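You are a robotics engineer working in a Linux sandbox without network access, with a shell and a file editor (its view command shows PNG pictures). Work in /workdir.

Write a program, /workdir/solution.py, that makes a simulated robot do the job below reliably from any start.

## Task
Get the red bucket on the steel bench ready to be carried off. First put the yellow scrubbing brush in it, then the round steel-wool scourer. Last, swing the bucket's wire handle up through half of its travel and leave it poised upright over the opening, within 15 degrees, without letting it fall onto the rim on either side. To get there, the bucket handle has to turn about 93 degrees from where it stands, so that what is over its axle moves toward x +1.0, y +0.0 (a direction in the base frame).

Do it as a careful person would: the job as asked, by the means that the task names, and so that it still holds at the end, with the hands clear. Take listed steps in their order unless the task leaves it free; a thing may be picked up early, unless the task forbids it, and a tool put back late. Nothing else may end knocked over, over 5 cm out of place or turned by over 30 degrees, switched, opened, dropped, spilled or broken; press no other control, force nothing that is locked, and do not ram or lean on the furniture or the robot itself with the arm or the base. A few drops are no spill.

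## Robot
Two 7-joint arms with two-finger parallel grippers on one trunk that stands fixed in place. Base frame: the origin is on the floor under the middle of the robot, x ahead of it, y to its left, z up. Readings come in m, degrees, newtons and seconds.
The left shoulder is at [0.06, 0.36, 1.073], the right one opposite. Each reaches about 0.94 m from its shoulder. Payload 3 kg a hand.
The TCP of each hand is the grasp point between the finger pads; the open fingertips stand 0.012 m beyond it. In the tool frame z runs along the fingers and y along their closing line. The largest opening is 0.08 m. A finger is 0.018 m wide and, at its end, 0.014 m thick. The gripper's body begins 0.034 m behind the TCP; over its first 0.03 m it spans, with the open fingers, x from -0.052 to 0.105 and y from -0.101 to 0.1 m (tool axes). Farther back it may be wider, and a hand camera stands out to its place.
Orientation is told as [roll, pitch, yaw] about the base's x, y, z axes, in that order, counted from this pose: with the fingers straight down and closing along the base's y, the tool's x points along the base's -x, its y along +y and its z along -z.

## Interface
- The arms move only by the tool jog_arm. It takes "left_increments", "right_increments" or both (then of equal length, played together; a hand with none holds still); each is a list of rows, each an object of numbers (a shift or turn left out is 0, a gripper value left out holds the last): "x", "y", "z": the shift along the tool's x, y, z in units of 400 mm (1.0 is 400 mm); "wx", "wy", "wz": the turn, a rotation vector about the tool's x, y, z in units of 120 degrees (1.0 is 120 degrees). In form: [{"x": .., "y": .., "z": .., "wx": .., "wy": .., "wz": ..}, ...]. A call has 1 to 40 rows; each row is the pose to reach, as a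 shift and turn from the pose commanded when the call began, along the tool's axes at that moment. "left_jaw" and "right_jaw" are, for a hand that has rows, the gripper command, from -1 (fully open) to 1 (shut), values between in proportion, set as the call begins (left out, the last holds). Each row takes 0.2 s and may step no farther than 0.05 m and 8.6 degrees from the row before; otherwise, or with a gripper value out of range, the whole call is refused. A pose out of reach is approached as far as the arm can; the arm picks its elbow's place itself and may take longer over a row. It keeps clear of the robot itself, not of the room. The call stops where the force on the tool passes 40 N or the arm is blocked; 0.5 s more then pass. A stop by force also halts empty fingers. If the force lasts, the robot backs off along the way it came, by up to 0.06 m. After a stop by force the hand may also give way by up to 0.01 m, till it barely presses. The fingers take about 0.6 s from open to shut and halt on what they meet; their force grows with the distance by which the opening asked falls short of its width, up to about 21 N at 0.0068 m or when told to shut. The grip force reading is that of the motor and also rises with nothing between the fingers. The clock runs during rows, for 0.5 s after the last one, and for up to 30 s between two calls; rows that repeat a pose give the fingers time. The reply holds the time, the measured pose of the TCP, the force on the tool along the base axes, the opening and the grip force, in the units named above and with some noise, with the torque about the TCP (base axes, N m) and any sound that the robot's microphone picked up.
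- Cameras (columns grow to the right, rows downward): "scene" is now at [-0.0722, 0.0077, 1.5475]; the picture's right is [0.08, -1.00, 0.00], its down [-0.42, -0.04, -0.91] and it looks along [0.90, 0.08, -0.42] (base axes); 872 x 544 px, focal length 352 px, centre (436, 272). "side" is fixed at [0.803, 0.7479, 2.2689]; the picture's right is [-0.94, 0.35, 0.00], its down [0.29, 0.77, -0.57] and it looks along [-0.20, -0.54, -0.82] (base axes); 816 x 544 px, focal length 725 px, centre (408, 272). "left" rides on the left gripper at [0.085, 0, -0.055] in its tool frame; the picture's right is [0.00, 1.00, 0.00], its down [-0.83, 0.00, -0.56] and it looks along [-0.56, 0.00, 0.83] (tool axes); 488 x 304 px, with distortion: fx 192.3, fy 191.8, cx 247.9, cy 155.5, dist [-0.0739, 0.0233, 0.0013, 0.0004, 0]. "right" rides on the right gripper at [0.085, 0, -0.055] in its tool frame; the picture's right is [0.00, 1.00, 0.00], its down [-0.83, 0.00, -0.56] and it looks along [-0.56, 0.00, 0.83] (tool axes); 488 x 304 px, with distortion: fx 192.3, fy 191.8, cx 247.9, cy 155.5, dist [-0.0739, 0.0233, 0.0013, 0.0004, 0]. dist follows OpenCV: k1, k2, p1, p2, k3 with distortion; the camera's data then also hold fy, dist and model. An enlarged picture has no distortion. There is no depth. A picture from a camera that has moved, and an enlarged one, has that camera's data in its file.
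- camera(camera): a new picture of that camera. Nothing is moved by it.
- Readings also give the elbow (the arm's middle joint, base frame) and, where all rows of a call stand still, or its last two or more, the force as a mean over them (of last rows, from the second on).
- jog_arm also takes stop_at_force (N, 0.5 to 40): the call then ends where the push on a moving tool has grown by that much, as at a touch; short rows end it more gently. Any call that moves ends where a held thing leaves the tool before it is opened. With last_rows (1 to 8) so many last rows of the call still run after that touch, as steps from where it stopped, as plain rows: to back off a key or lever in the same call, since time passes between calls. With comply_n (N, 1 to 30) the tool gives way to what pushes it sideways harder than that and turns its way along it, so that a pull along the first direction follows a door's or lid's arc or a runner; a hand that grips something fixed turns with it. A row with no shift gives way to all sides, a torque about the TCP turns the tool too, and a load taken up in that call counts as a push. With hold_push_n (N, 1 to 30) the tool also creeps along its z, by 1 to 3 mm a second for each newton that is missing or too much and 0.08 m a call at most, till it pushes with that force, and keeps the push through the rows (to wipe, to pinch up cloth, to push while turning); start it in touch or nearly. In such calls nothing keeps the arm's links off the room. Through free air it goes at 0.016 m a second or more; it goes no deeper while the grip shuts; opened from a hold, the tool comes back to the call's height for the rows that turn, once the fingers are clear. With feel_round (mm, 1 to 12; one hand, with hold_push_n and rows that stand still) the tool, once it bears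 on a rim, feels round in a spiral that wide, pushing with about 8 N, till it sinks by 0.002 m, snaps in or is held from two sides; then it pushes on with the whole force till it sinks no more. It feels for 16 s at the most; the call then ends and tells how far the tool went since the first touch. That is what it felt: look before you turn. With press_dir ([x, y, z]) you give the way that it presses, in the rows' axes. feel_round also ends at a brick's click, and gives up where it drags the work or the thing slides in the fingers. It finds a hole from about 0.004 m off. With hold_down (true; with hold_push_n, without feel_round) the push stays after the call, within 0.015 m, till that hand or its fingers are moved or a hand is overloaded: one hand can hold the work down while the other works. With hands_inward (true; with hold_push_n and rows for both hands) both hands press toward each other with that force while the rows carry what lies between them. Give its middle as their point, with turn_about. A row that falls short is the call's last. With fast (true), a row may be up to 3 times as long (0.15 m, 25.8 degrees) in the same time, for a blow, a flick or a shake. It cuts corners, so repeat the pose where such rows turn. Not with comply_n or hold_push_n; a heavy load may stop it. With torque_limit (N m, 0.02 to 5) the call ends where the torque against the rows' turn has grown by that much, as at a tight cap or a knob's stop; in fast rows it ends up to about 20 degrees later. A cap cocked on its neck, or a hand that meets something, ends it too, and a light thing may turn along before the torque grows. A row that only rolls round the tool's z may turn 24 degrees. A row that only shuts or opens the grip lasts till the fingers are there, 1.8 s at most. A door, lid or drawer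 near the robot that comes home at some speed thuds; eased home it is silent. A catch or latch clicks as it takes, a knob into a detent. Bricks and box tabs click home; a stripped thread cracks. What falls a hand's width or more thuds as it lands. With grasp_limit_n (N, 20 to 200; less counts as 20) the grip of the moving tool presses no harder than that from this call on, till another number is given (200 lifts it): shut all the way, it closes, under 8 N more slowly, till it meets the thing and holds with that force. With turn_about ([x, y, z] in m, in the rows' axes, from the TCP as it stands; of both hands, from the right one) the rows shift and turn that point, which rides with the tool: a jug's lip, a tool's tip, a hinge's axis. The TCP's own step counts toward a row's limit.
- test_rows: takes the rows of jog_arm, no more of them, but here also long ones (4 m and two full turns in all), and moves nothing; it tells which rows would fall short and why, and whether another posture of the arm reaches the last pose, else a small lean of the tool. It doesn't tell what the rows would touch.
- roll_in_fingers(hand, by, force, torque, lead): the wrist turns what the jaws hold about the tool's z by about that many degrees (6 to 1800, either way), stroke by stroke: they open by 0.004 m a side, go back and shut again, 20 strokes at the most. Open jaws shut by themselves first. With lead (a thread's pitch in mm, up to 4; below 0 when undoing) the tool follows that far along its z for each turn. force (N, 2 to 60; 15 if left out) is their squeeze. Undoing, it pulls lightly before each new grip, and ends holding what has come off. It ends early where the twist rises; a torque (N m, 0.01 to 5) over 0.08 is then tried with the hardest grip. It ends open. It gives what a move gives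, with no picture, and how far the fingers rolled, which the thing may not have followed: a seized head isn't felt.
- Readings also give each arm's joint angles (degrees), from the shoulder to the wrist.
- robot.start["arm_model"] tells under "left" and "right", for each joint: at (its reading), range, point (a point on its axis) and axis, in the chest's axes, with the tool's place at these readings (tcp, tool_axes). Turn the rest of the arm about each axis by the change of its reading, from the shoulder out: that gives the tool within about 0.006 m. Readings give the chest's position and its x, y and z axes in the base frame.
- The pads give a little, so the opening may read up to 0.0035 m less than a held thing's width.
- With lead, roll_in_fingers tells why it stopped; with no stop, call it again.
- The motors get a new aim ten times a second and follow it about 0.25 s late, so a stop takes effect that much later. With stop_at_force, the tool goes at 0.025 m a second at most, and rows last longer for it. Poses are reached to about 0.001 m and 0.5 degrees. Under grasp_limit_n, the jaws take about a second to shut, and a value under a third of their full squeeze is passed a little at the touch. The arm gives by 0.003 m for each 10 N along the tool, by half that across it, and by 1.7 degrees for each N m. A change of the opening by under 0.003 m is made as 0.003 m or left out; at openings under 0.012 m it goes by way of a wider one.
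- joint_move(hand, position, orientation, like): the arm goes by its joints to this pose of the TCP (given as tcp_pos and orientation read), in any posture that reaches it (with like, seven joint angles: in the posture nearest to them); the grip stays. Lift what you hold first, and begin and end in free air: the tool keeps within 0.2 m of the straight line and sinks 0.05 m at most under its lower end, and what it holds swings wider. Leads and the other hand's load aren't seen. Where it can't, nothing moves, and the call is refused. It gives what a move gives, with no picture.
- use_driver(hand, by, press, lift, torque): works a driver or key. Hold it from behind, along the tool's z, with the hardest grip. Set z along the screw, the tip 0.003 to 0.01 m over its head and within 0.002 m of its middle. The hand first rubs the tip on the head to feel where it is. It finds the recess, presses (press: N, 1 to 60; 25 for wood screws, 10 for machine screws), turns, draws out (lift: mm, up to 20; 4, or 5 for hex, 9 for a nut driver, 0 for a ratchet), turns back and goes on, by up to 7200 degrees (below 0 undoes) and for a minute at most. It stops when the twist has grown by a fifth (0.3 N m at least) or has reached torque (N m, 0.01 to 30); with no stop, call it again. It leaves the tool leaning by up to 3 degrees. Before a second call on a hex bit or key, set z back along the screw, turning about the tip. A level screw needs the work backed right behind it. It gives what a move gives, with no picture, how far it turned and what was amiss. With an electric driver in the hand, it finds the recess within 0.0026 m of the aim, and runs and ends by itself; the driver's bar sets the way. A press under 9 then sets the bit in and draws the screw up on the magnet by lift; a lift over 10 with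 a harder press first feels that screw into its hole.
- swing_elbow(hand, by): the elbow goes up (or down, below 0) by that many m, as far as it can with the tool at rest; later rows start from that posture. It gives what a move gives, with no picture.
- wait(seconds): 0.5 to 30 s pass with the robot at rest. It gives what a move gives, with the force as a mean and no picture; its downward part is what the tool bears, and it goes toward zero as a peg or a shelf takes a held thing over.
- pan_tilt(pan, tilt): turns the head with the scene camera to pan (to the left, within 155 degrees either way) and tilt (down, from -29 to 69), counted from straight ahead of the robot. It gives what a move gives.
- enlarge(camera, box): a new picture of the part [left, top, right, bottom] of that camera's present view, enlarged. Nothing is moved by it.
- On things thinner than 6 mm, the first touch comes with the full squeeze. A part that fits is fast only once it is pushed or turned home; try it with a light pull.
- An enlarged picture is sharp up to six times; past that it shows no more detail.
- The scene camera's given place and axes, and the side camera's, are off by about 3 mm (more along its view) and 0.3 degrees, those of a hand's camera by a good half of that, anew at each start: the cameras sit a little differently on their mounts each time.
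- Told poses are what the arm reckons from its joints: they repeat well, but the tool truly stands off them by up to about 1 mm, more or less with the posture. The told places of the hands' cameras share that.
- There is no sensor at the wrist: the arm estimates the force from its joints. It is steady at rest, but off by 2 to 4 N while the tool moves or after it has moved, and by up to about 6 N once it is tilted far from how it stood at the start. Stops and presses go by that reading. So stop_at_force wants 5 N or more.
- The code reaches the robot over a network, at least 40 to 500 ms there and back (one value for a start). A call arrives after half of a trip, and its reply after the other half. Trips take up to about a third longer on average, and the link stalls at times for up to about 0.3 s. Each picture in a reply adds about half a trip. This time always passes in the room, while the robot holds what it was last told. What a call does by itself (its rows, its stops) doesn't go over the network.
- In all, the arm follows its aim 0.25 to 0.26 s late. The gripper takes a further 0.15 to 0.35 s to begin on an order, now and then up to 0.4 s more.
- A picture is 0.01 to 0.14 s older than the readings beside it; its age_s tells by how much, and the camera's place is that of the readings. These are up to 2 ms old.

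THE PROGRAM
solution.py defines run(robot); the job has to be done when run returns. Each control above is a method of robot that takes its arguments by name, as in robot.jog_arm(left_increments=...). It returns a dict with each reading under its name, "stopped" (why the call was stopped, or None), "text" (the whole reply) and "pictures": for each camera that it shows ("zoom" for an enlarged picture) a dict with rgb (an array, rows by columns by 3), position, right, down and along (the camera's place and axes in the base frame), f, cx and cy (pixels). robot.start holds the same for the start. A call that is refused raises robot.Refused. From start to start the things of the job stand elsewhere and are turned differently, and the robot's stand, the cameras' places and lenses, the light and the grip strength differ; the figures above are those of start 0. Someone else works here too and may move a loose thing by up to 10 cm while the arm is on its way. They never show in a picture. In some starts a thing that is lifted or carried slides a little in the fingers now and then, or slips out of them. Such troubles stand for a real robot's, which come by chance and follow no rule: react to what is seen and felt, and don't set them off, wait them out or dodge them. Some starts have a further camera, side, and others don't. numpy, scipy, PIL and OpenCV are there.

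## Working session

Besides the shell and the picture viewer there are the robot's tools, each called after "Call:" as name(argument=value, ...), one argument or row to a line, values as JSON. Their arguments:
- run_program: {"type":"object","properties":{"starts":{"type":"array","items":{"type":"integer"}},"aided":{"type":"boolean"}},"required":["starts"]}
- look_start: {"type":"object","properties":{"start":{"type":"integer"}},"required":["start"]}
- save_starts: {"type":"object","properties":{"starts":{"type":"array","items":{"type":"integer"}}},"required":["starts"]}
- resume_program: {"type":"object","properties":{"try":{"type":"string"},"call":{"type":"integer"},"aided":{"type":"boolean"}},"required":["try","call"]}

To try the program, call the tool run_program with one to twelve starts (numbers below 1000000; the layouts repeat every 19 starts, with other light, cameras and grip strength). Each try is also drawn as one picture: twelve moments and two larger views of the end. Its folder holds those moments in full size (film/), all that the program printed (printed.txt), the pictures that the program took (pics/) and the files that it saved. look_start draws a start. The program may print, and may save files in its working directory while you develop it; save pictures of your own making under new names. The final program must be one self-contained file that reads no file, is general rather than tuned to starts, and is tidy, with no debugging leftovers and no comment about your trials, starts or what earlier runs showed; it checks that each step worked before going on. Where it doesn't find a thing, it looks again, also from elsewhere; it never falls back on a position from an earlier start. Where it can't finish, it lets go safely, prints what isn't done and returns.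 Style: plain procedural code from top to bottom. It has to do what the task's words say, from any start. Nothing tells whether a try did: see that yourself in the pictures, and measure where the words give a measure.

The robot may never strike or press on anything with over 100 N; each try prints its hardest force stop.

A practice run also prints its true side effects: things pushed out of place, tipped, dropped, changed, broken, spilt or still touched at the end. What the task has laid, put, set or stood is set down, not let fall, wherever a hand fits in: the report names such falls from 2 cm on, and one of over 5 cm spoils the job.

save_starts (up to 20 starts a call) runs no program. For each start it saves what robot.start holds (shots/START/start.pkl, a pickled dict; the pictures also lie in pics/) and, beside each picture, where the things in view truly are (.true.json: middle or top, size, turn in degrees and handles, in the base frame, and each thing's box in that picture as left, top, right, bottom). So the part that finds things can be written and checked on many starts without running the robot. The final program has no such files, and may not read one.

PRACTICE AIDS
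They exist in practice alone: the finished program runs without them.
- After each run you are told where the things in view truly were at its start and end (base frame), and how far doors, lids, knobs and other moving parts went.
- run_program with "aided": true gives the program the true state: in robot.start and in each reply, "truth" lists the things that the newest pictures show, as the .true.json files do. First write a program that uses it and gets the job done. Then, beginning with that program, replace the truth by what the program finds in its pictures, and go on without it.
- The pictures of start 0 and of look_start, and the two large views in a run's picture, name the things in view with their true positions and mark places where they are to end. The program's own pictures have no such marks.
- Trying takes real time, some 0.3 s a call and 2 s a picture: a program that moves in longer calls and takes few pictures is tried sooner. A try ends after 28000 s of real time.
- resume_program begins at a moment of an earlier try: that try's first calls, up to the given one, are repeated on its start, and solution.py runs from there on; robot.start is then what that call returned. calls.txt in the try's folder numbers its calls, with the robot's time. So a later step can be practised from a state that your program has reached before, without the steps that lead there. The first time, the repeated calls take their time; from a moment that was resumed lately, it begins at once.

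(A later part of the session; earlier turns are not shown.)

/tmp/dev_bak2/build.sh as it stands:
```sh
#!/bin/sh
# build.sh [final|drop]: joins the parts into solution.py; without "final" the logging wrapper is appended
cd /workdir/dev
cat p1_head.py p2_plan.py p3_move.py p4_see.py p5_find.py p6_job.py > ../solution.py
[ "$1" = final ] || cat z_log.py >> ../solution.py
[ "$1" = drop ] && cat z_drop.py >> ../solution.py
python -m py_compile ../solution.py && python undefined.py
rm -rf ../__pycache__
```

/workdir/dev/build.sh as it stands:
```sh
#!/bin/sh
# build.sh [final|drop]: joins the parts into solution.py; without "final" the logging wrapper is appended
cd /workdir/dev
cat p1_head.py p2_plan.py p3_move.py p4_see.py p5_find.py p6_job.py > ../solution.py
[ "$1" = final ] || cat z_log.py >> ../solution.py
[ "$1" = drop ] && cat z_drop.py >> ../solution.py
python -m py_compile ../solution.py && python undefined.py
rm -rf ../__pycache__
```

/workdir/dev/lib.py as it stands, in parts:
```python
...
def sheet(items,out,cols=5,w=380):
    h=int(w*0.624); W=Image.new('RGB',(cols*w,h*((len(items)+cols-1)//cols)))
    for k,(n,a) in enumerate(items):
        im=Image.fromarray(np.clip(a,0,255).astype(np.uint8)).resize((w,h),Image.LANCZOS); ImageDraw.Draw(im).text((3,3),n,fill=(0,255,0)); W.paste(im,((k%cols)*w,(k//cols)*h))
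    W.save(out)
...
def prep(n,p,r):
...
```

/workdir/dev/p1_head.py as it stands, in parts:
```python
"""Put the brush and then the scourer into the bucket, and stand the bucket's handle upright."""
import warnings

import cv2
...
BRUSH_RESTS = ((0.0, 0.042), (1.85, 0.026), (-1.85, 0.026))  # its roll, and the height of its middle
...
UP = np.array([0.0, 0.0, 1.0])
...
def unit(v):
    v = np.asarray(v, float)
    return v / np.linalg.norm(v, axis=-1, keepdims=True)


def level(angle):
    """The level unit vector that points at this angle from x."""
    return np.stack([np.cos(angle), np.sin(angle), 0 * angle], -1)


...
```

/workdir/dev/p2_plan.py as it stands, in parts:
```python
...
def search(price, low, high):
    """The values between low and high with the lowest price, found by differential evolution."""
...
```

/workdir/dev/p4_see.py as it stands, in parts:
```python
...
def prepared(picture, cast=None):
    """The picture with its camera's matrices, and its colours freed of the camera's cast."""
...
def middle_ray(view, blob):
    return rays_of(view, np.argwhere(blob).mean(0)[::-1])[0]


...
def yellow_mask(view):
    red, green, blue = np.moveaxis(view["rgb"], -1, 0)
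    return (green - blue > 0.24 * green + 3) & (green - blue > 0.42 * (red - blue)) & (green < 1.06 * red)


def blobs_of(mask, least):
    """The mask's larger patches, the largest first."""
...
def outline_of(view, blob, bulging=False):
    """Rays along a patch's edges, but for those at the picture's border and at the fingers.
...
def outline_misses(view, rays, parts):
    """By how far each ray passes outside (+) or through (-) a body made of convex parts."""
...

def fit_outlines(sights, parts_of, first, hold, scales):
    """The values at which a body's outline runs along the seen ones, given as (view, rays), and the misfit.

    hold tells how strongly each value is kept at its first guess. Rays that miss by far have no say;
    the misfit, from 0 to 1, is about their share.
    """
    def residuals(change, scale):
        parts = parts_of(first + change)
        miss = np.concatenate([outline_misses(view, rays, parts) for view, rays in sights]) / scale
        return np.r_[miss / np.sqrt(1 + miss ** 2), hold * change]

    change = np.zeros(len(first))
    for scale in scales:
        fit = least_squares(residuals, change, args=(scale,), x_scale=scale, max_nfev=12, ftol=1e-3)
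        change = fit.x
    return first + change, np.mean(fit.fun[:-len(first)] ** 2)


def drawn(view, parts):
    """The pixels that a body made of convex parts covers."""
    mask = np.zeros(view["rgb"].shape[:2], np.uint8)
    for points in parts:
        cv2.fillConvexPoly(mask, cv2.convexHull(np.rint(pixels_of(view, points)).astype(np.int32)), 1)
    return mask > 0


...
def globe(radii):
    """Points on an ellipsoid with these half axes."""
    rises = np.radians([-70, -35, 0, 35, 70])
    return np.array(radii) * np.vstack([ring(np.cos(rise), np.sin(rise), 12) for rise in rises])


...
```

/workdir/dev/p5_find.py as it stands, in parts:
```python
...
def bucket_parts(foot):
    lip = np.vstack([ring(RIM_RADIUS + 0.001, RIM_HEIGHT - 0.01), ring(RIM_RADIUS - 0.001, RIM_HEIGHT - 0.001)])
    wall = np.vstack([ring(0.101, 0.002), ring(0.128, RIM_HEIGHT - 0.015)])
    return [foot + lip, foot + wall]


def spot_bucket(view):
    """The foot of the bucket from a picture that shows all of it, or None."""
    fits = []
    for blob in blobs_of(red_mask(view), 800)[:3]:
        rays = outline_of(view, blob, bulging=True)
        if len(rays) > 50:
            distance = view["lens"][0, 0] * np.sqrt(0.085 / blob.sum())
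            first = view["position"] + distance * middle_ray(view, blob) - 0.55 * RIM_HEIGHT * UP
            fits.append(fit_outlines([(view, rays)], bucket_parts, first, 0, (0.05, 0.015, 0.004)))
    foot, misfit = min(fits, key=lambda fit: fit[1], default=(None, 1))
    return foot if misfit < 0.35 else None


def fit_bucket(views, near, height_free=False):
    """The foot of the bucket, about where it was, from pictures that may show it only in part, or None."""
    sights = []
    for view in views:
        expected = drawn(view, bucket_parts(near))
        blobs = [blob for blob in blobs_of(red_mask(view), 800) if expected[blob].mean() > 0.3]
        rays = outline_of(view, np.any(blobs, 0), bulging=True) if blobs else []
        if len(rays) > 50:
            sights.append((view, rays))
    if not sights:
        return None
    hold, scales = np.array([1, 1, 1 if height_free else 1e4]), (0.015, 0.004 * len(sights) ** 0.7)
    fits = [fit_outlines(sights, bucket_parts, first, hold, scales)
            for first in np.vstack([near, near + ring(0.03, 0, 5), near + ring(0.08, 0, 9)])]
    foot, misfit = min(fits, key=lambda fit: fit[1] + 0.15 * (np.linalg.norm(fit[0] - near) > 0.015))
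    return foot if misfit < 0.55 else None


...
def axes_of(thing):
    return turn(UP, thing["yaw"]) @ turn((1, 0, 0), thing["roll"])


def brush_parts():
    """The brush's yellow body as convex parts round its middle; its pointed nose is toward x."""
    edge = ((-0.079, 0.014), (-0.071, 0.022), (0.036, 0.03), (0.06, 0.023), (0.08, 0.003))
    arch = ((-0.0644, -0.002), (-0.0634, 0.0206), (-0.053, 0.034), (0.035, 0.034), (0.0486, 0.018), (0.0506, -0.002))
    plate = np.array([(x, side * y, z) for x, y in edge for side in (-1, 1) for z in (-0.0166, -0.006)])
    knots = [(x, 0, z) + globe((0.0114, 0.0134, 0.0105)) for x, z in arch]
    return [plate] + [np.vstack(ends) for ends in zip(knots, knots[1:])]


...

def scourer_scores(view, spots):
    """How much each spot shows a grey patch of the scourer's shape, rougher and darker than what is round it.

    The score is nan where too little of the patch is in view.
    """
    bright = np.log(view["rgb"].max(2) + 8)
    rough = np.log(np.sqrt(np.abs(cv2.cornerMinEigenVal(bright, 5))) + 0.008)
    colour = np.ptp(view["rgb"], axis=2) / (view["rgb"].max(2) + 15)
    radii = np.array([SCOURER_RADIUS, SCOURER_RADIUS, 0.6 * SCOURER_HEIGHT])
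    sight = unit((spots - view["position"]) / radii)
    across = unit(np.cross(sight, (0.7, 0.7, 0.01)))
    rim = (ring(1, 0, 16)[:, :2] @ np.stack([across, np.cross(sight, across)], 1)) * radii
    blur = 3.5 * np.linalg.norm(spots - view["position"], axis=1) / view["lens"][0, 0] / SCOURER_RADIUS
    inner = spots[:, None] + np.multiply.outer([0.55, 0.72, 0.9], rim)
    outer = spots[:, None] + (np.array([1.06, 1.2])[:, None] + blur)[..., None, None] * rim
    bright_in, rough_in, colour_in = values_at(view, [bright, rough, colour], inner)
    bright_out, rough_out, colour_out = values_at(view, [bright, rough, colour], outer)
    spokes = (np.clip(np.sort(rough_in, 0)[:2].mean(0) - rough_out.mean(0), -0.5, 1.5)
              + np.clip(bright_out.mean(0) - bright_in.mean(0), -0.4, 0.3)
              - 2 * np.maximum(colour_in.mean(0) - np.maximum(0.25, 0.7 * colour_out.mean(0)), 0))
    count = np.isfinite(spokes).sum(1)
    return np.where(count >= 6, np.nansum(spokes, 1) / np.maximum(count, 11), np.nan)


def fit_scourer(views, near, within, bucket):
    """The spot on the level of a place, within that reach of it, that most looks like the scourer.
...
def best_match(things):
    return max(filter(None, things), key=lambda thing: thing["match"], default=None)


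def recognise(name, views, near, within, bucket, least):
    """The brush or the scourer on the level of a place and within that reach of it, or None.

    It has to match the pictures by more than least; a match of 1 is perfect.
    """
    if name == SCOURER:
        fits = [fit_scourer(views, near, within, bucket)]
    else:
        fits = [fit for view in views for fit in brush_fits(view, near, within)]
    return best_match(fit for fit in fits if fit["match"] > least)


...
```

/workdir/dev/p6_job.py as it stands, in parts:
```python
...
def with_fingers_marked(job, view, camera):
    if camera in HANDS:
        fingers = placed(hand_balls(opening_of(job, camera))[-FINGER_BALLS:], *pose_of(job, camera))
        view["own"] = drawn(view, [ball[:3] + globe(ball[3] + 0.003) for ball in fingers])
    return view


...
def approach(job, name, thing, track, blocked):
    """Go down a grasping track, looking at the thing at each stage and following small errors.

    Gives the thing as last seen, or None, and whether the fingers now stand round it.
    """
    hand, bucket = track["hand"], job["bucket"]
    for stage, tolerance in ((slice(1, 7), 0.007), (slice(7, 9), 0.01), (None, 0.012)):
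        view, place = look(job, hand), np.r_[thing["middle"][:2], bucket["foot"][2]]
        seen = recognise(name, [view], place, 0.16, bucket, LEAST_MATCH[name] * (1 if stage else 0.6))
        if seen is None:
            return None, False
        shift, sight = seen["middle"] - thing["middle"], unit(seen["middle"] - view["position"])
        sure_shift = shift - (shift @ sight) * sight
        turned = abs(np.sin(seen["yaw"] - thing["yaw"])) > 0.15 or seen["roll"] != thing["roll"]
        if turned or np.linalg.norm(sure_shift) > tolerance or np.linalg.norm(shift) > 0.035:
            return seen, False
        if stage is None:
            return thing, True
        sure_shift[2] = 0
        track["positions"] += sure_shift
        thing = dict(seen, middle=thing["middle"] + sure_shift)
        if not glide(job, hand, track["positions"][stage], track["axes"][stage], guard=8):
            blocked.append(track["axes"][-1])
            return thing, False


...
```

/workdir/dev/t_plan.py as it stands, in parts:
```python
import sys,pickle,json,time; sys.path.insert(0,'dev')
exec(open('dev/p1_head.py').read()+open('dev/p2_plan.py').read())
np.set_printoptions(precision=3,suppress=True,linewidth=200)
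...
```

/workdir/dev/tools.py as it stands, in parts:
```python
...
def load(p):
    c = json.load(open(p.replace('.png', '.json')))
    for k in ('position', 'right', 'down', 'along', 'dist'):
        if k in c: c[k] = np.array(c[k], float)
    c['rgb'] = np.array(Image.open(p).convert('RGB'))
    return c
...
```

```bash
cd /workdir; python - <<'E'
import re
p=open('dev/p4_see.py').read()
old=p[p.index('def fit_outlines'):p.index('def drawn')]
new='''def fit_outlines(sights, misses_of, first, hold, scales):
    """The values at which a body's outline runs along the seen ones, given as (view, rays), and the misfit.

    hold tells how strongly each value is kept at its first guess. Rays that miss by far have no say;
    the misfit, from 0 to 1, is about their share.
    """
    def residuals(change, scale):
        miss = np.concatenate([misses_of(view, rays, first + change) for view, rays in sights]) / scale
        return np.r_[miss / np.sqrt(1 + miss ** 2), hold * change]

    change = np.zeros(len(first))
    for scale in scales:
        fit = least_squares(residuals, change, args=(scale,), x_scale=scale, max_nfev=12, ftol=1e-3)
        change = fit.x
    return first + change, np.mean(fit.fun[:-len(first)] ** 2)


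'''
p=p.replace(old,new); open('dev/p4_see.py','w').write(p)

p=open('dev/p5_find.py').read()
p=p.replace('''def spot_bucket(view):''','''def bucket_misses(view, rays, foot):
    return outline_misses(view, rays, bucket_parts(foot))


def spot_bucket(view):''')
p=p.replace("fit_outlines([(view, rays)], bucket_parts, first","fit_outlines([(view, rays)], bucket_misses, first")
p=p.replace("fit_outlines(sights, bucket_parts, first","fit_outlines(sights, bucket_misses, first")
old=p[p.index('def brush_parts'):p.index('def scourer_scores')]
new='''@functools.cache
def brush_shape():
    """The convex parts of the brush's yellow body, and its bristles, round its middle; its nose is toward x."""
    edge = ((-0.079, 0.014), (-0.071, 0.022), (0.036, 0.03), (0.06, 0.023), (0.08, 0.003))
    arch = ((-0.0644, -0.002), (-0.0634, 0.0206), (-0.053, 0.034), (0.035, 0.034), (0.0486, 0.018), (0.0506, -0.002))
    plate = np.array([(x, side * y, z) for x, y in edge for side in (-1, 1) for z in (-0.0166, -0.006)])
    bristles = np.array([(0.87 * x, 0.8 * side * y, z) for x, y in edge for side in (-1, 1) for z in (-0.042, -0.0166)])
    knots = [(x, 0, z) + globe((0.0114, 0.0134, 0.0105)) for x, z in arch]
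    return [plate] + [np.vstack(ends) for ends in zip(knots, knots[1:])], bristles


def brush_parts(view, brush):
    """The parts of the brush's body in their places, and its bristles if the camera has them in front of it."""
    (body, bristles), axes = brush_shape(), axes_of(brush)
    from_below = (view["position"] - brush["middle"]) @ axes[:, 2] < bristles[:, 2].max()
    return [[points @ axes.T + brush["middle"] for points in parts] for parts in (body, [bristles] * int(from_below))]


def fit_brush(view, blob, rays, guess, scales):
    """The brush's pose, from a guess on, in which its outline best runs along the rays of a yellow patch."""
    def brush_at(values):
        return {"middle": values[:3], "yaw": values[3] / 0.08, "roll": guess["roll"]}

    def misses_of(view, rays, values):
        body, in_front = brush_parts(view, brush_at(values))
        misses = outline_misses(view, rays, body)
        return np.maximum(misses, -outline_misses(view, rays, in_front)) if in_front else misses

    first, hold = np.r_[guess["middle"], 0.08 * guess["yaw"]], np.array([0, 0, 1e3, 0])
    values, misfit = fit_outlines([(view, rays)], misses_of, first, hold, scales)
    body, in_front = brush_parts(view, brush_at(values))
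    shown, blob = drawn(view, body) & ~drawn(view, in_front) & ~view["own"], blob & ~view["own"]
    overlap = (shown & blob).sum() / max((shown | blob).sum(), 1)
    return dict(brush_at(values), match=overlap - 0.5 * misfit - 0.03 * abs(guess["roll"]))


def brush_fits(view, near, within, expected):
    """The ways in which the brush may stand or lie on the level of a place, within that reach of it."""
    blobs, fine, fits = blobs_of(yellow_mask(view), 40), (0.006, 0.003), []
    for blob in blobs:
        ray, rays = middle_ray(view, blob), outline_of(view, blob)
        distance = (near[2] + 0.045 - view["position"][2]) / min(ray[2], -0.05)
        middle = view["position"] + distance * ray
        area = blob.sum() * (distance / view["lens"][0, 0]) ** 2
        if len(rays) < 20 or not 0.0015 < area < 0.04 or np.linalg.norm((middle - near)[:2]) > within:
            continue
        for roll, height in BRUSH_RESTS:
            guesses = [{"middle": np.r_[middle[:2], near[2] + height], "yaw": yaw, "roll": roll}
                       for yaw in np.arange(8) * np.pi / 4]
            rough = [fit_brush(view, blob, rays[::3], guess, [0.012]) for guess in guesses]
            rough.sort(key=lambda fit: -fit["match"])
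            fits += [fit_brush(view, blob, rays, guess, fine) for guess in rough[:3]]
    if expected:
        region = drawn(view, brush_parts(view, expected)[0])
        blob = np.any([np.zeros_like(region)] + [blob for blob in blobs if region[blob].mean() > 0.3], 0)
        rays = outline_of(view, blob) if blob.any() else []
        if len(rays) >= 20:
            fits.append(fit_brush(view, blob, rays, expected, fine))
    return fits


'''
p=p.replace(old,new)
p=p.replace('def recognise(name, views, near, within, bucket, least):','def recognise(name, views, near, within, bucket, least, expected=None):')
p=p.replace('brush_fits(view, near, within)]','brush_fits(view, near, within, expected)]')
open('dev/p5_find.py','w').write(p)
p=open('dev/p1_head.py').read()
p=p.replace('import warnings\n','import functools\nimport warnings\n'); open('dev/p1_head.py','w').write(p)
E
python --version
cat > dev/t_set.py <<'E'
exec(open('/workdir/dev/lib.py').read())
from multiprocessing import Pool
S=pickle.load(open('/tmp/brushset.pkl','rb'))
def true_of(o):
    t=o['t']; yaw=np.radians(t['yaw']); c=np.array(t['centre'],float)
    roll=0.0 if t['tilt']<60 else -1.85*np.sign((np.array(t['handles'][0])-c)@level(np.array(yaw+np.pi/2)))
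    return dict(middle=c,yaw=yaw,roll=roll)
def one(k):
    o=S[k]; v=prep('x '+o['cam'],o['pic'],o['r']); T=true_of(o); rng=np.random.default_rng(k)
    exp=None
    if o['stage']:
        exp=dict(T,middle=T['middle']+np.r_[rng.normal(0,0.004,2),o['near'][2]-0.855],yaw=T['yaw']+rng.normal(0,0.04))
    t0=time.time(); b=best_match(brush_fits(v,o['near'],o['within'],exp)); dt=time.time()-t0
    if b is None: return k,None,dt
    d=b['middle']-T['middle']; s=unit(T['middle']-v['position']); ds=d-(d@s)*s
    return k,(b['match'],np.linalg.norm(d)*1e3,np.linalg.norm(ds)*1e3,np.degrees(np.arcsin(abs(np.sin(b['yaw']-T['yaw'])))),axes_of(b)[:,2]@axes_of(T)[:,2],b),dt
if __name__=='__main__':
    cv2.setNumThreads(1)
    seen=set(); ks=[]
    for k,o in enumerate(S):
        key=(o['run'],o['cam'],o['stage'],tuple(o['t']['centre']),tuple(np.round(o['pic']['position'],2)))
        if key not in seen: seen.add(key); ks.append(k)
    if len(sys.argv)>1: ks=[k for k in ks if eval(sys.argv[1],dict(o=S[k]))]
    with Pool(2) as P: R=P.map(one,ks,1)
    pickle.dump(R,open('/tmp/R.pkl','wb'))
    for lying in (0,1):
        for st in (None,1,2,3):
            rr=[(k,r,dt) for k,r,dt in R if (S[k]['t']['tilt']>60)==lying and S[k]['stage']==st]
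            if not rr: continue
            ok=np.array([r[:5] for k,r,dt in rr if r]); 
            print('lying',lying,'stage',st,'n',len(rr),'none',len(rr)-len(ok),'time %.1f'%np.mean([x[2] for x in rr]))
            print('   match',np.percentile(ok[:,0],[0,10,50,100]).round(2),'err',np.percentile(ok[:,1],[50,90,100]).round(1),'sure',np.percentile(ok[:,2],[50,90,100]).round(1),'yaw',np.percentile(ok[:,3],[50,90,100]).round(1))
            for k,r,dt in rr:
                if r and (r[4]<0.98 or r[1]>15 or r[0]<0.4): print('      ',k,S[k]['run'],S[k]['id'],S[k]['cam'],np.round(r[:5],2))
E
OMP_NUM_THREADS=1 OPENBLAS_NUM_THREADS=1 timeout 570 python dev/t_set.py
```

```text
Python 3.13.15
lying 0 stage None n 63 none 0 time 2.3
   match [-0.04  0.02  0.86  0.93] err [   5.8 1064.2 1194.2] sure [  4.7 788.3 832. ] yaw [ 0.7 65.9 81.4]
       1 011_start20 6 left [  0.05 131.79  72.19  76.85  -0.28]
       9 011_start27 6 left [   0.05 1076.31  805.39    9.21   -0.28]
       21 011_start31 6 left [  -0.04 1194.25  831.97   45.25   -0.28]
       33 011_start33 6 left [  0.18 928.08 712.98  52.2   -0.28]
       42 011_start34 6 left [   0.09 1154.56  756.03   70.85   -0.28]
       48 011_start35 6 left [   0.02 1043.53  788.57   73.45   -0.28]
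       54 011_start36 6 left [   0.18 1115.14  752.12   50.23   -0.28]
       60 011_start37 6 left [   0.02 1121.53  797.75   61.64   -0.28]
       66 011_start39 6 left [ 0.71 72.37 35.09 72.6   1.  ]
       72 011_start48 6 left [  -0.02 1112.05  809.04   67.16    1.  ]
       78 013_start40 6 left [ 0.6  33.01 32.94  0.37  1.  ]
       145 013_start41 6 left [  0.1  851.11 683.17   2.69  -0.28]
       152 013_start42 6 left [  0.   946.25 757.23  57.8   -0.28]
       158 013_start42 16 left [  0.01 942.22 755.92  59.58  -0.28]
       164 013_start43 6 left [   0.06 1061.15  799.75   66.9    -0.28]
       237 013_start44 6 left [  -0.04 1064.99  793.35   81.37    1.  ]
       343 013_start45 6 left [   0.16 1005.99  751.21   56.04   -0.28]
       376 013_start46 5 scene [ 0.83 15.95  8.18  0.35  1.  ]
       377 013_start46 6 left [   0.03 1040.4   787.45    4.9    -0.28]
       415 013_start47 6 left [  0.13 842.34 655.31  26.14  -0.28]
lying 0 stage 1 n 26 none 0 time 1.8
   match [0.76 0.83 0.87 0.94] err [3.3 4.6 6.2] sure [2.7 4.5 6. ] yaw [0.4 0.7 0.8]
lying 0 stage 2 n 23 none 0 time 1.7
   match [0.73 0.81 0.86 0.91] err [2.9 4.9 6. ] sure [2.4 3.4 5. ] yaw [0.3 0.9 1.1]
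lying 0 stage 3 n 21 none 0 time 1.6
   match [0.8  0.83 0.85 0.91] err [3.1 5.2 5.6] sure [2.6 3.8 4.2] yaw [0.3 1.  1.3]
lying 1 stage None n 18 none 0 time 2.3
   match [0.02 0.1  0.6  0.8 ] err [  12.8  963.  1125. ] sure [  8.9 746.6 812.1] yaw [ 4.  31.  47.3]
       84 013_start40 16 left [  0.04 752.96 653.95  47.27  -0.55]
       169 013_start43 15 scene [0.3  3.86 0.99 4.29 1.  ]
       170 013_start43 16 left [  0.13 924.16 770.48  27.32   0.9 ]
       243 013_start44 17 scene [ 0.6  18.81 13.5   0.39  1.  ]
       244 013_start44 18 left [ 0.46 17.02 11.76  8.98  0.99]
       349 013_start45 16 left [   0.16 1053.56  736.34    6.93   -0.84]
       350 013_start45 17 right [ 0.37 28.03 11.4   4.17 -0.28]
       383 013_start46 16 left [   0.02 1125.04  812.12   27.52   -0.74]
       421 013_start47 16 left [  0.16 835.95 660.69  39.02  -0.64]
lying 1 stage 1 n 29 none 0 time 1.8
   match [0.54 0.57 0.64 0.72] err [3.7 5.7 6. ] sure [2.6 4.2 4.7] yaw [0.4 1.1 1.7]
lying 1 stage 2 n 6 none 0 time 1.8
   match [0.6  0.61 0.64 0.69] err [3.5 4.  4.5] sure [2.6 2.9 3.1] yaw [1.3 2.  2. ]
lying 1 stage 3 n 9 none 0 time 1.5
   match [0.42 0.55 0.62 0.64] err [3.1 5.2 6.3] sure [2.4 3.5 6. ] yaw [0.5 1.1 2.8]
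```

```bash
cd /workdir; python - <<'E'
p=open('dev/p6_job.py').read()
p=p.replace('''LEAST_MATCH[name] * (1 if stage else 0.6))''','''LEAST_MATCH[name] * (1 if stage else 0.6), thing)''')
p=p.replace('''        turned = abs(np.sin(seen["yaw"] - thing["yaw"])) > 0.15 or seen["roll"] != thing["roll"]
''','''        turned = abs(np.sin(seen["yaw"] - thing["yaw"])) > 0.15 or axes_of(seen)[:, 2] @ axes_of(thing)[:, 2] < 0.9
''')
open('dev/p6_job.py','w').write(p)
p=open('dev/p5_find.py').read()
p=p.replace('''    It has to match the pictures by more than least; a match of 1 is perfect.
''','''    It has to match the pictures by more than least; a match of 1 is perfect. expected is the thing as last seen.
''')
open('dev/p5_find.py','w').write(p)
E
dev/build.sh drop
```

```text
unused globals set()
```

Call:
run_program(
  starts=[40,43,44,45,46,47],
  aided=true,
)

```text
start 40: the program ran to its end; ended at 272 s after 109 calls; force stops 0; side effects: none; picture: runs/015_start40/film.png
truly, at the start (base frame, m): scrubbing brush middle [0.716, -0.194, 0.897], turned -158.0 degrees; bucket middle [0.755, 0.099, 0.987], turned -90.0 degrees; steel scourer middle [0.657, 0.252, 0.872], turned -53.0 degrees; bucket handle middle [0.622, 0.099, 1.093], turned to 93.0 degrees (shut 93.0, open -93.0)
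truly, at the end (base frame, m): scrubbing brush middle [0.709, 0.095, 0.885], turned -100.0 degrees; bucket middle [0.756, 0.099, 0.987], turned -90.0 degrees; steel scourer middle [0.647, 0.246, 0.872], turned 158.0 degrees; bucket handle middle [0.755, 0.099, 1.233], turned to 0.3 degrees (shut 93.0, open -93.0)
truly, parts that move: bucket handle turns from 93 (shut) to -93 (open) degrees: 93 at the start, 0.3 to 93 on the way, 0.3 at the end; utensil drawer slides from 0 (shut) to 400 (open) mm: 0 at the start, 0 to 0 on the way, 0 at the end; towel drawer slides from 0 (shut) to 400 (open) mm: 0 at the start, 0 to 0 on the way, 0 at the end; dish soap pump slides from 0 (shut) to 20 (open) mm: -0 at the start, -0 to -0 on the way, -0 at the end; sanitiser pump slides from 0 (shut) to 20 (open) mm: -0 at the start, -0 to -0 on the way, -0 at the end
The brush and the scourer are in the bucket, and its handle stands upright.

start 43: the program ran to its end; ended at 270 s after 94 calls; force stops 0; side effects: none; picture: runs/015_start43/film.png
truly, at the start (base frame, m): scrubbing brush middle [0.608, -0.301, 0.897], turned -169.0 degrees; bucket middle [0.705, 0.149, 0.987], turned -90.0 degrees; steel scourer middle [0.604, 0.427, 0.872], turned 100.0 degrees; bucket handle middle [0.572, 0.149, 1.093], turned to 93.0 degrees (shut 93.0, open -93.0)
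truly, at the end (base frame, m): scrubbing brush middle [0.731, 0.158, 0.885], turned -116.0 degrees; bucket middle [0.706, 0.149, 0.987], turned -90.0 degrees; steel scourer middle [0.608, 0.437, 0.872], turned 94.0 degrees; bucket handle middle [0.706, 0.149, 1.233], turned to 0.0 degrees (shut 93.0, open -93.0)
truly, parts that move: bucket handle turns from 93 (shut) to -93 (open) degrees: 93 at the start, 0 to 93 on the way, 0 at the end; utensil drawer slides from 0 (shut) to 400 (open) mm: 0 at the start, 0 to 0 on the way, 0 at the end; cutlery drawer slides from 0 (shut) to 400 (open) mm: 0 at the start, 0 to 0 on the way, 0 at the end; towel drawer slides from 0 (shut) to 400 (open) mm: 0 at the start, 0 to 0 on the way, 0 at the end; dish soap pump slides from 0 (shut) to 20 (open) mm: -0 at the start, -0 to -0 on the way, -0 at the end
The brush and the scourer are in the bucket, and its handle stands upright.

start 44: the program ran to its end; ended at 283 s after 105 calls; force stops 0; side effects: none; picture: runs/015_start44/film.png
truly, at the start (base frame, m): scrubbing brush middle [0.747, -0.383, 0.897], turned -6.0 degrees; bucket middle [0.805, 0.099, 0.987], turned -90.0 degrees; steel scourer middle [0.942, 0.395, 0.872], turned 50.0 degrees; bucket handle middle [0.672, 0.099, 1.093], turned to 93.0 degrees (shut 93.0, open -93.0)
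truly, at the end (base frame, m): scrubbing brush middle [0.818, 0.124, 0.885], turned -165.0 degrees; bucket middle [0.806, 0.1, 0.987], turned -90.0 degrees; steel scourer middle [0.938, 0.408, 0.872], turned 42.0 degrees; bucket handle middle [0.805, 0.1, 1.233], turned to 0.3 degrees (shut 93.0, open -93.0)
truly, parts that move: bucket handle turns from 93 (shut) to -93 (open) degrees: 93 at the start, 0.3 to 93 on the way, 0.3 at the end; utensil drawer slides from 0 (shut) to 400 (open) mm: 0 at the start, 0 to 0 on the way, 0 at the end; cutlery drawer slides from 0 (shut) to 400 (open) mm: 0 at the start, 0 to 0 on the way, 0 at the end; towel drawer slides from 0 (shut) to 400 (open) mm: 0 at the start, 0 to 0 on the way, 0 at the end
The brush and the scourer are in the bucket, and its handle stands upright.

start 45: the program ran to its end; ended at 283 s after 92 calls; force stops 0; side effects: steel scourer was dropped, not set down; picture: runs/015_start45/film.png
truly, at the start (base frame, m): scrubbing brush middle [0.55, -0.288, 0.897], turned -146.0 degrees; bucket middle [0.655, 0.049, 0.987], turned -90.0 degrees; steel scourer middle [0.521, 0.133, 0.872], turned 151.0 degrees; bucket handle middle [0.522, 0.049, 1.093], turned to 93.0 degrees (shut 93.0, open -93.0)
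truly, at the end (base frame, m): scrubbing brush middle [0.662, 0.018, 0.885], turned -145.0 degrees; bucket middle [0.656, 0.049, 0.987], turned -90.0 degrees; steel scourer middle [0.101, 0.154, 0.063], turned 40.0 degrees; bucket handle middle [0.654, 0.049, 1.233], turned to 0.8 degrees (shut 93.0, open -93.0)
truly, parts that move: bucket handle turns from 93 (shut) to -93 (open) degrees: 93 at the start, 0.8 to 93 on the way, 0.8 at the end; utensil drawer slides from 0 (shut) to 400 (open) mm: 0 at the start, 0 to 0 on the way, 0 at the end; towel drawer slides from 0 (shut) to 400 (open) mm: 0 at the start, 0 to 0 on the way, 0 at the end; dish soap pump slides from 0 (shut) to 20 (open) mm: -0 at the start, -0 to -0 on the way, -0 at the end
The brush and the scourer are in the bucket, and its handle stands upright.

start 46: the program ran to its end; ended at 270 s after 101 calls; force stops 0; side effects: none; picture: runs/015_start46/film.png
truly, at the start (base frame, m): scrubbing brush middle [0.689, -0.366, 0.897], turned 64.0 degrees; bucket middle [0.755, 0.1, 0.987], turned -90.0 degrees; steel scourer middle [0.645, 0.193, 0.872], turned 105.0 degrees; bucket handle middle [0.623, 0.1, 1.093], turned to 93.0 degrees (shut 93.0, open -93.0)
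truly, at the end (base frame, m): scrubbing brush middle [0.77, 0.078, 0.885], turned -149.0 degrees; bucket middle [0.756, 0.1, 0.987], turned -90.0 degrees; steel scourer middle [0.636, 0.208, 0.872], turned 6.0 degrees; bucket handle middle [0.755, 0.1, 1.233], turned to 0.4 degrees (shut 93.0, open -93.0)
truly, parts that move: bucket handle turns from 93 (shut) to -93 (open) degrees: 93 at the start, 0.4 to 93 on the way, 0.4 at the end; utensil drawer slides from 0 (shut) to 400 (open) mm: 0 at the start, 0 to 0 on the way, 0 at the end; cutlery drawer slides from 0 (shut) to 400 (open) mm: 0 at the start, 0 to 0 on the way, 0 at the end; dish soap pump slides from 0 (shut) to 20 (open) mm: -0 at the start, -0 to -0 on the way, -0 at the end
The brush and the scourer are in the bucket, and its handle stands upright.

start 47: the program ran to its end; ended at 290 s after 92 calls; force stops 0; side effects: none; picture: runs/015_start47/film.png
truly, at the start (base frame, m): scrubbing brush middle [0.769, -0.238, 0.897], turned 56.0 degrees; bucket middle [0.655, 0.049, 0.987], turned -90.0 degrees; steel scourer middle [0.748, 0.348, 0.872], turned 170.0 degrees; bucket handle middle [0.522, 0.049, 1.093], turned to 93.0 degrees (shut 93.0, open -93.0)
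truly, at the end (base frame, m): scrubbing brush middle [0.625, 0.044, 0.885], turned -58.0 degrees; bucket middle [0.656, 0.049, 0.987], turned -90.0 degrees; steel scourer middle [0.743, 0.367, 0.872], turned 172.0 degrees; bucket handle middle [0.655, 0.049, 1.233], turned to 0.6 degrees (shut 93.0, open -93.0)
truly, parts that move: bucket handle turns from 93 (shut) to -93 (open) degrees: 93 at the start, 0.6 to 93 on the way, 0.6 at the end; sanitiser pump slides from 0 (shut) to 20 (open) mm: -0 at the start, -0 to -0 on the way, -0 at the end; dish soap pump slides from 0 (shut) to 20 (open) mm: -0 at the start, -0 to -0 on the way, -0 at the end; utensil drawer slides from 0 (shut) to 400 (open) mm: 0 at the start, 0 to 0 on the way, 0 at the end
The brush and the scourer are in the bucket, and its handle stands upright.
```

```bash
cd /workdir; for s in 40 43 44 45 46 47; do echo == $s; grep -n -A14 'find_in_bucket... the scourer' runs/015_start$s/out.txt | grep -E 'recognise|find_in_bucket ->' | cut -c1-200; grep -E '!!' runs/015_start$s/out.txt | cut -c1-200; done; sed -n '/>>>> mode/,/stow... the scourer/p' runs/015_start40/out.txt | cut -c1-190 | head -90
```

```text
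== 40
168-    recognise the scourer (<view 35>) [0.7551, 0.1041, 0.8645] 0.0900 0.2500 -> {middle [0.7317, 0.1392, 0.882], yaw 0.0000, roll 0.0000, match 0.3249}
169-    recognise the scourer (<view 35>) [0.7551, 0.1041, 0.9005] 0.0900 0.2500 -> {middle [0.7325, 0.1271, 0.918], yaw 0.0000, roll 0.0000, match 0.3218}
170-    recognise the scourer (<view 35>) [0.7551, 0.1041, 0.9455] 0.0900 0.2500 -> {middle [0.7362, 0.12, 0.963], yaw 0.0000, roll 0.0000, match 0.2867}
171-  find_in_bucket -> {middle [0.7317, 0.1392, 0.882], yaw 0.0000, roll 0.0000, match 0.3249}
    !! REFUSED joint_move it found no way there; nothing moved
    !! REFUSED joint_move it found no way there; nothing moved
    !! REFUSED joint_move it found no way there; nothing moved
    !! REFUSED joint_move it found no way there; nothing moved
    !! REFUSED joint_move it found no way there; nothing moved
    !! REFUSED joint_move it found no way there; nothing moved
== 43
144-    recognise the scourer (<view 35>) [0.7057, 0.152, 0.8573] 0.0900 0.2500 -> {middle [0.7024, 0.1419, 0.8748], yaw 0.0000, roll 0.0000, match 0.4742}
145-    recognise the scourer (<view 35>) [0.7057, 0.152, 0.8933] 0.0900 0.2500 -> {middle [0.7019, 0.142, 0.9108], yaw 0.0000, roll 0.0000, match 0.4377}
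146-    recognise the scourer (<view 35>) [0.7057, 0.152, 0.9383] 0.0900 0.2500 -> {middle [0.7063, 0.141, 0.9558], yaw 0.0000, roll 0.0000, match 0.4051}
147-  find_in_bucket -> {middle [0.7024, 0.1419, 0.8748], yaw 0.0000, roll 0.0000, match 0.4742}
== 44
162-    recognise the scourer (<view 37>) [0.8035, 0.1018, 0.8568] 0.0900 0.2500 -> {middle [0.8774, 0.125, 0.8743], yaw 0.0000, roll 0.0000, match 0.4525}
163-    recognise the scourer (<view 37>) [0.8035, 0.1018, 0.8928] 0.0900 0.2500 -> {middle [0.8639, 0.1228, 0.9103], yaw 0.0000, roll 0.0000, match 0.4142}
164-    recognise the scourer (<view 37>) [0.8035, 0.1018, 0.9378] 0.0900 0.2500 -> {middle [0.803, 0.1049, 0.9553], yaw 0.0000, roll 0.0000, match 0.3491}
165-  find_in_bucket -> {middle [0.8774, 0.125, 0.8743], yaw 0.0000, roll 0.0000, match 0.4525}
    !! REFUSED joint_move it found no way there; nothing moved
== 45
142-    recognise the scourer (<view 35>) [0.6553, 0.0491, 0.859] 0.0900 0.2500 -> {middle [0.6894, 0.0628, 0.8765], yaw 0.0000, roll 0.0000, match 0.4683}
143-    recognise the scourer (<view 35>) [0.6553, 0.0491, 0.895] 0.0900 0.2500 -> {middle [0.6846, 0.0587, 0.9125], yaw 0.0000, roll 0.0000, match 0.4615}
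144-    recognise the scourer (<view 35>) [0.6553, 0.0491, 0.94] 0.0900 0.2500 -> {middle [0.679, 0.0548, 0.9575], yaw 0.0000, roll 0.0000, match 0.4094}
145-  find_in_bucket -> {middle [0.6894, 0.0628, 0.8765], yaw 0.0000, roll 0.0000, match 0.4683}
== 46
156-    recognise the scourer (<view 37>) [0.7547, 0.0991, 0.8603] 0.0900 0.2500 -> {middle [0.8029, 0.1129, 0.8778], yaw 0.0000, roll 0.0000, match 0.4060}
157-    recognise the scourer (<view 37>) [0.7547, 0.0991, 0.8963] 0.0900 0.2500 -> {middle [0.7365, 0.0745, 0.9138], yaw 0.0000, roll 0.0000, match 0.3763}
158-    recognise the scourer (<view 37>) [0.7547, 0.0991, 0.9413] 0.0900 0.2500 -> {middle [0.788, 0.1078, 0.9588], yaw 0.0000, roll 0.0000, match 0.2554}
159-  find_in_bucket -> {middle [0.8029, 0.1129, 0.8778], yaw 0.0000, roll 0.0000, match 0.4060}
== 47
141-    recognise the scourer (<view 35>) [0.6557, 0.0476, 0.8608] 0.0900 0.2500 -> {middle [0.6543, 0.022, 0.8783], yaw 0.0000, roll 0.0000, match 0.3224}
142-    recognise the scourer (<view 35>) [0.6557, 0.0476, 0.8968] 0.0900 0.2500 -> {middle [0.6526, 0.0325, 0.9143], yaw 0.0000, roll 0.0000, match 0.3556}
143-    recognise the scourer (<view 35>) [0.6557, 0.0476, 0.9418] 0.0900 0.2500 -> {middle [0.654, 0.0357, 0.9593], yaw 0.0000, roll 0.0000, match 0.3341}
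144-  find_in_bucket -> {middle [0.6526, 0.0325, 0.9143], yaw 0.0000, roll 0.0000, match 0.3556}
  >>>> mode 1
     TRUTH scrubbing brush [0.727, -0.225, 1.111] -158.0 60 
  #21 t52 jog_arm right 8 [0.7161, -0.1935, 1.1307] F [-1.3, 1.3, -2.1] w 0.0255  
  >>>> STAGED DROP
     TRUTH scrubbing brush [0.866, -0.058, 0.881] -82.0 106 
  #22 t55 jog_arm right 5 [0.7164, -0.1937, 1.1306] F [-1.4, 1.3, -0.5] w 0.08  ['heard: thud']
  #23 t57 wait right  [0.7164, -0.1937, 1.1306] F [-1.4, 1.2, -0.6] w 0.08  
  #24 t60 jog_arm right 6 [0.7164, -0.1937, 1.1306] F [-1.4, 1.3, -0.6] w 0.0  
  #25 t62 jog_arm right 9 [0.7139, -0.1937, 1.2308] F [-0.3, 0.9, -0.6] w 0.0  
  lower_into_bucket...
    plan_lowering  right <(31, 4)> -> {price 0.1127, fault 0.0000, hand right}
    #26 t69 joint_move right  [0.7432, -0.0469, 1.239] F [0.0, -0.6, -0.8] w 0.0  
    #27 t72 joint_move right  [0.7285, 0.107, 1.2557] F [-0.2, -0.6, 0.1] w 0.0  
  lower_into_bucket -> False
  #28 t74 jog_arm right 5 [0.7284, 0.1072, 1.2555] F [-0.1, -0.6, 0.0] w 0.08  
  find_in_bucket... the brush right
    plan_look  right [0.7517, 0.1011, 0.8606] -> {price 0.0420, fault 0.0000, hand right}
    #29 t76 joint_move right  [0.6951, 0.0678, 1.2031] F [0.8, 0.4, -0.4] w 0.08  
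    fit_bucket (<view 12>) [0.7517, 0.1011, 0.8606] -> [0.7587, 0.1027, 0.8606]
    recognise the brush (<view 13>) [0.7564, 0.1022, 0.8646] 0.0900 0.2500 -> None
    recognise the brush (<view 13>) [0.7564, 0.1022, 0.9006] 0.0900 0.2500 -> None
    recognise the brush (<view 13>) [0.7564, 0.1022, 0.9456] 0.0900 0.2500 -> None
  find_in_bucket -> None
  find_on_bench... the brush
    #32 t80 joint_move right  [0.6662, -0.2875, 1.3154] F [0.3, 1.1, -1.3] w 0.08  
    #33 t82 joint_move right  [0.4614, -0.5071, 1.3537] F [-0.8, 1.2, -0.4] w 0.08  
    fit_bucket (<view 14>) [0.7486, 0.1017, 0.8606] -> [0.7486, 0.1019, 0.8606]
    recognise the brush (<view 15>, <view 16>, <view 17>) [0.7564, 0.1022, 0.8606] 0.7500 0.3000 -> {middle [0.8622, -0.0569, 0.8863], yaw 4.8936, roll 1.8500, match 0.6789}
  find_on_bench -> {middle [0.8622, -0.0569, 0.8863], yaw 4.8936, roll 1.8500, match 0.6789}
  pick_up... the brush
    plan_grasp  right {point [0.8804, -0.0495, 0.9063], bar 4.8936, opening 0.0640} () -> {price 0.1656, fault 0.0000, hand right}
    #38 t97 jog_arm right 5 [0.4618, -0.5068, 1.3537] F [-0.5, 1.1, -0.4] w 0.0641  
    #39 t99 joint_move right  [0.7363, -0.3054, 1.3103] F [0.2, 0.0, 0.0] w 0.0641  
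    #40 t101 joint_move right  [0.8792, -0.1289, 1.2053] F [1.3, 0.3, -0.7] w 0.0641  
    fit_bucket (<view 18>) [0.7486, 0.1017, 0.8606] -> [0.7482, 0.1018, 0.8606]
    approach... the brush
      recognise the brush (<view 19>) [0.8622, -0.0569, 0.8606] 0.1600 0.3000 {middle [0.8622, -0.0569, 0.8863], yaw 4.8936, roll 1.8500, match 0.6789} -> {middle [0.8684, -0.0545, 0.8861], 
      #43 t114 jog_arm right 12 [0.874, -0.0906, 0.9457] F [1.0, -1.1, -0.5] w 0.0641  
      recognise the brush (<view 20>) [0.8683, -0.0547, 0.8606] 0.1600 0.3000 {middle [0.8683, -0.0547, 0.8863], yaw 4.8621, roll 1.8500, match 0.6614} -> {middle [0.8683, -0.0558, 0.8852], 
         TRUTH scrubbing brush [0.868, -0.049, 0.881] -78.0 107 
      #45 t119 jog_arm right 4 [0.8859, -0.0492, 0.9076] F [0.1, -0.7, 3.3] w 0.0641  
      recognise the brush (<view 21>) [0.8681, -0.0559, 0.8606] 0.1600 0.1800 {middle [0.8681, -0.0559, 0.8863], yaw 4.8703, roll 1.8500, match 0.6474} -> {middle [0.8686, -0.0465, 0.8853], 
    approach -> ({middle [0.8681, -0.0559, 0.8863], yaw 4.8703, roll 1.8500, match 0.6474}, True)
       TRUTH scrubbing brush [0.87, -0.047, 0.881] -77.0 113 
    #47 t124 jog_arm right 6 [0.8856, -0.0493, 0.9086] F [1.8, -0.6, 4.0] w 0.0368  
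       TRUTH scrubbing brush [0.874, -0.125, 1.174] -77.0 124 
    #48 t127 jog_arm right 16 [0.8844, -0.1283, 1.204] F [1.3, -0.7, -2.2] w 0.0368  
  pick_up -> {price 0.1656, fault 0.0000, hand right, opening 0.0640}
  lower_into_bucket...
    plan_lowering  right <(31, 4)> -> {price 0.1557, fault 0.0000, hand right}
    !! REFUSED joint_move it found no way there; nothing moved
    !! REFUSED joint_move it found no way there; nothing moved
       TRUTH scrubbing brush [0.873, -0.104, 1.182] -58.0 136 
    #51 t138 joint_move right  [0.8692, -0.0973, 1.2123] F [1.2, 0.7, -1.1] w 0.0368  
       TRUTH scrubbing brush [0.872, -0.081, 1.2] -40.0 124 
    #52 t139 joint_move right  [0.8544, -0.0716, 1.2241] F [1.1, -0.3, -1.2] w 0.0368  
    !! REFUSED joint_move it found no way there; nothing moved
       TRUTH scrubbing brush [0.867, -0.052, 1.224] -1.0 100 
    #54 t141 joint_move right  [0.8384, -0.0477, 1.2376] F [-0.4, -0.4, -1.6] w 0.0368  
       TRUTH scrubbing brush [0.852, -0.02, 1.249] 122.0 75 
    #55 t143 joint_move right  [0.8221, -0.0272, 1.2528] F [1.5, 0.0, -2.4] w 0.0368  
    !! REFUSED joint_move it found no way there; nothing moved
    !! REFUSED joint_move it found no way there; nothing moved
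       TRUTH scrubbing brush [0.826, 0.024, 1.243] 150.0 59 
    #58 t144 joint_move right  [0.8026, 0.0034, 1.2427] F [1.3, -0.3, -1.1] w 0.0365  
       TRUTH scrubbing brush [0.792, 0.059, 1.231] 171.0 58 
    #59 t146 joint_move right  [0.7825, 0.0296, 1.234] F [0.1, 0.2, -1.0] w 0.0365  
    !! REFUSED joint_move it found no way there; nothing moved
       TRUTH scrubbing brush [0.757, 0.082, 1.216] -165.0 70 
    #61 t148 joint_move right  [0.7621, 0.0531, 1.2273] F [0.0, -0.4, -1.7] w 0.0365  
       TRUTH scrubbing brush [0.726, 0.091, 1.205] -140.0 88 
    #62 t149 joint_move right  [0.7421, 0.0729, 1.2246] F [0.4, -0.1, -2.4] w 0.0365  
    fit_bucket (<view 22>) [0.7486, 0.1017, 0.8606] -> [0.7476, 0.1018, 0.8606]
       TRUTH scrubbing brush [0.735, 0.117, 0.989] -139.0 87 
    #64 t159 jog_arm right 9 [0.7534, 0.1009, 1.0072] F [-0.2, 0.8, -2.6] w 0.0365  
       TRUTH scrubbing brush [0.734, 0.117, 0.989] -139.0 87 
    fit_bucket (<view 23>) [0.7486, 0.1017, 0.8606] -> [0.7489, 0.102, 0.8606]
       TRUTH scrubbing brush [0.707, 0.095, 0.885] -100.0 106 
    #66 t161 jog_arm right 5 [0.753, 0.1007, 1.0075] F [0.0, 0.9, -1.3] w 0.0635  
    #67 t164 jog_arm right 9 [0.7429, 0.0739, 1.2231] F [0.5, 1.3, -1.1] w 0.0635  
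  lower_into_bucket -> True
  #68 t166 jog_arm right 5 [0.743, 0.0738, 1.2247] F [1.0, 1.0, -0.8] w 0.0795  
  find_in_bucket... the brush right
    plan_look  right [0.7564, 0.1022, 0.8606] -> {price 0.0422, fault 0.0000, hand right}
    #69 t168 joint_move right  [0.6995, 0.058, 1.2099] F [-0.4, 0.8, -1.3] w 0.0795  
    fit_bucket (<view 24>) [0.7564, 0.1022, 0.8606] -> [0.7589, 0.103, 0.8605]
    recognise the brush (<view 25>) [0.7581, 0.1027, 0.8645] 0.0900 0.2500 -> {middle [0.7118, 0.0966, 0.8902], yaw 4.5307, roll 1.8500, match 0.5105}
    recognise the brush (<view 25>) [0.7581, 0.1027, 0.9005] 0.0900 0.2500 -> None
    recognise the brush (<view 25>) [0.7581, 0.1027, 0.9455] 0.0900 0.2500 -> None
  find_in_bucket -> {middle [0.7118, 0.0966, 0.8902], yaw 4.5307, roll 1.8500, match 0.5105}
```

```bash
cd /workdir; cat > dev/mkset2.py <<'E'
exec(open('/workdir/dev/lib.py').read())
out=[]
for d in sorted(glob.glob('/workdir/runs/0*/log.pkl')):
    run_=d.split('/')[-2]
    if int(run_[:3])<8: continue
    L=pickle.load(open(d,'rb'))
    txt=open(d.replace('log.pkl','out.txt')).read().split('\n'); seen=set()
    for l in txt:
        m=re.search(r'recognise the (brush|scourer) \(<view (\d+)>\) \[(.*?)\] 0.0900',l)
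        if m and m.group(2) not in seen:
            seen.add(m.group(2)); i=int(m.group(2)); near=np.array(eval('['+m.group(3)+']'))
            tag,cam,pic,T,r=L[i]
            out.append(dict(run=run_,id=i,name=m.group(1),cam=cam,pic=pic,before=L[i-1][2],T=T,r=r,foot=near-0.004*UP,tag=tag))
print(len(out)); pickle.dump(out,open('/tmp/inset.pkl','wb'))
E
python dev/mkset2.py
cat > dev/t_in.py <<'E'
exec(open('/workdir/dev/lib.py').read())
S=pickle.load(open('/tmp/inset.pkl','rb')); it=[]
for o in S:
    T=o['T']; c=np.array(T['bucket']['centre']); s=T.get('steel scourer'); inside=s and np.hypot(*(np.array(s['centre'])-c)[:2])<0.11 and s['centre'][2]<1.05 and s['centre'][2]>0.8
    v0=prepared(o['before']); v=prepared(o['pic'],v0['cast']); cam=o['cam']
    job={'reading':o['r']}; v=with_fingers_marked(job,v,cam)
    b=best_match(fit_scourer([v],o['foot']+h*UP,0.09,dict(foot=o['foot'])) for h in (0.004,0.04,0.085))
    o['inside']=bool(inside); o['match']=b['match']
    it.append((bool(inside),b['match'],'%s %d %s %.2f'%(o['run'],o['id'],inside,b['match']),o['pic']['rgb']))
it.sort(key=lambda x:x[:2])
print('outside',np.round([x[1] for x in it if not x[0]],2)); print('inside',np.round([x[1] for x in it if x[0]],2))
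sheet([x[2:] for x in [x for x in it if not x[0]][-8:]+[x for x in it if x[0]][:12]],'/workdir/viz/a.png',5,380)
E
python dev/t_in.py
```

```text
100
outside [-0.07 -0.07 -0.06 -0.06 -0.05 -0.05 -0.04 -0.04 -0.04 -0.03 -0.02 -0.01 -0.01 -0.01  0.    0.    0.    0.    0.01  0.01  0.01  0.03  0.03  0.03  0.04  0.05  0.05  0.05  0.06  0.06  0.06  0.06  0.07
  0.07  0.07  0.08  0.09  0.09  0.09  0.09  0.09  0.1   0.1   0.1   0.1   0.1   0.1   0.11  0.12  0.12  0.12  0.13  0.15  0.15  0.16  0.17  0.18  0.32  0.36  0.36  0.36  0.39  0.41  0.42  0.43  0.45
  0.45  0.47  0.47  0.55]
inside [0.48 0.53 0.61 0.62 0.63 0.65 0.66 0.67 0.7  0.7  0.72 0.73 0.74 0.77 0.77 0.79 0.8  0.81 0.82 0.82 0.82 0.85 0.9  0.9  0.9  0.91 0.91 0.94 0.96 0.97]
```

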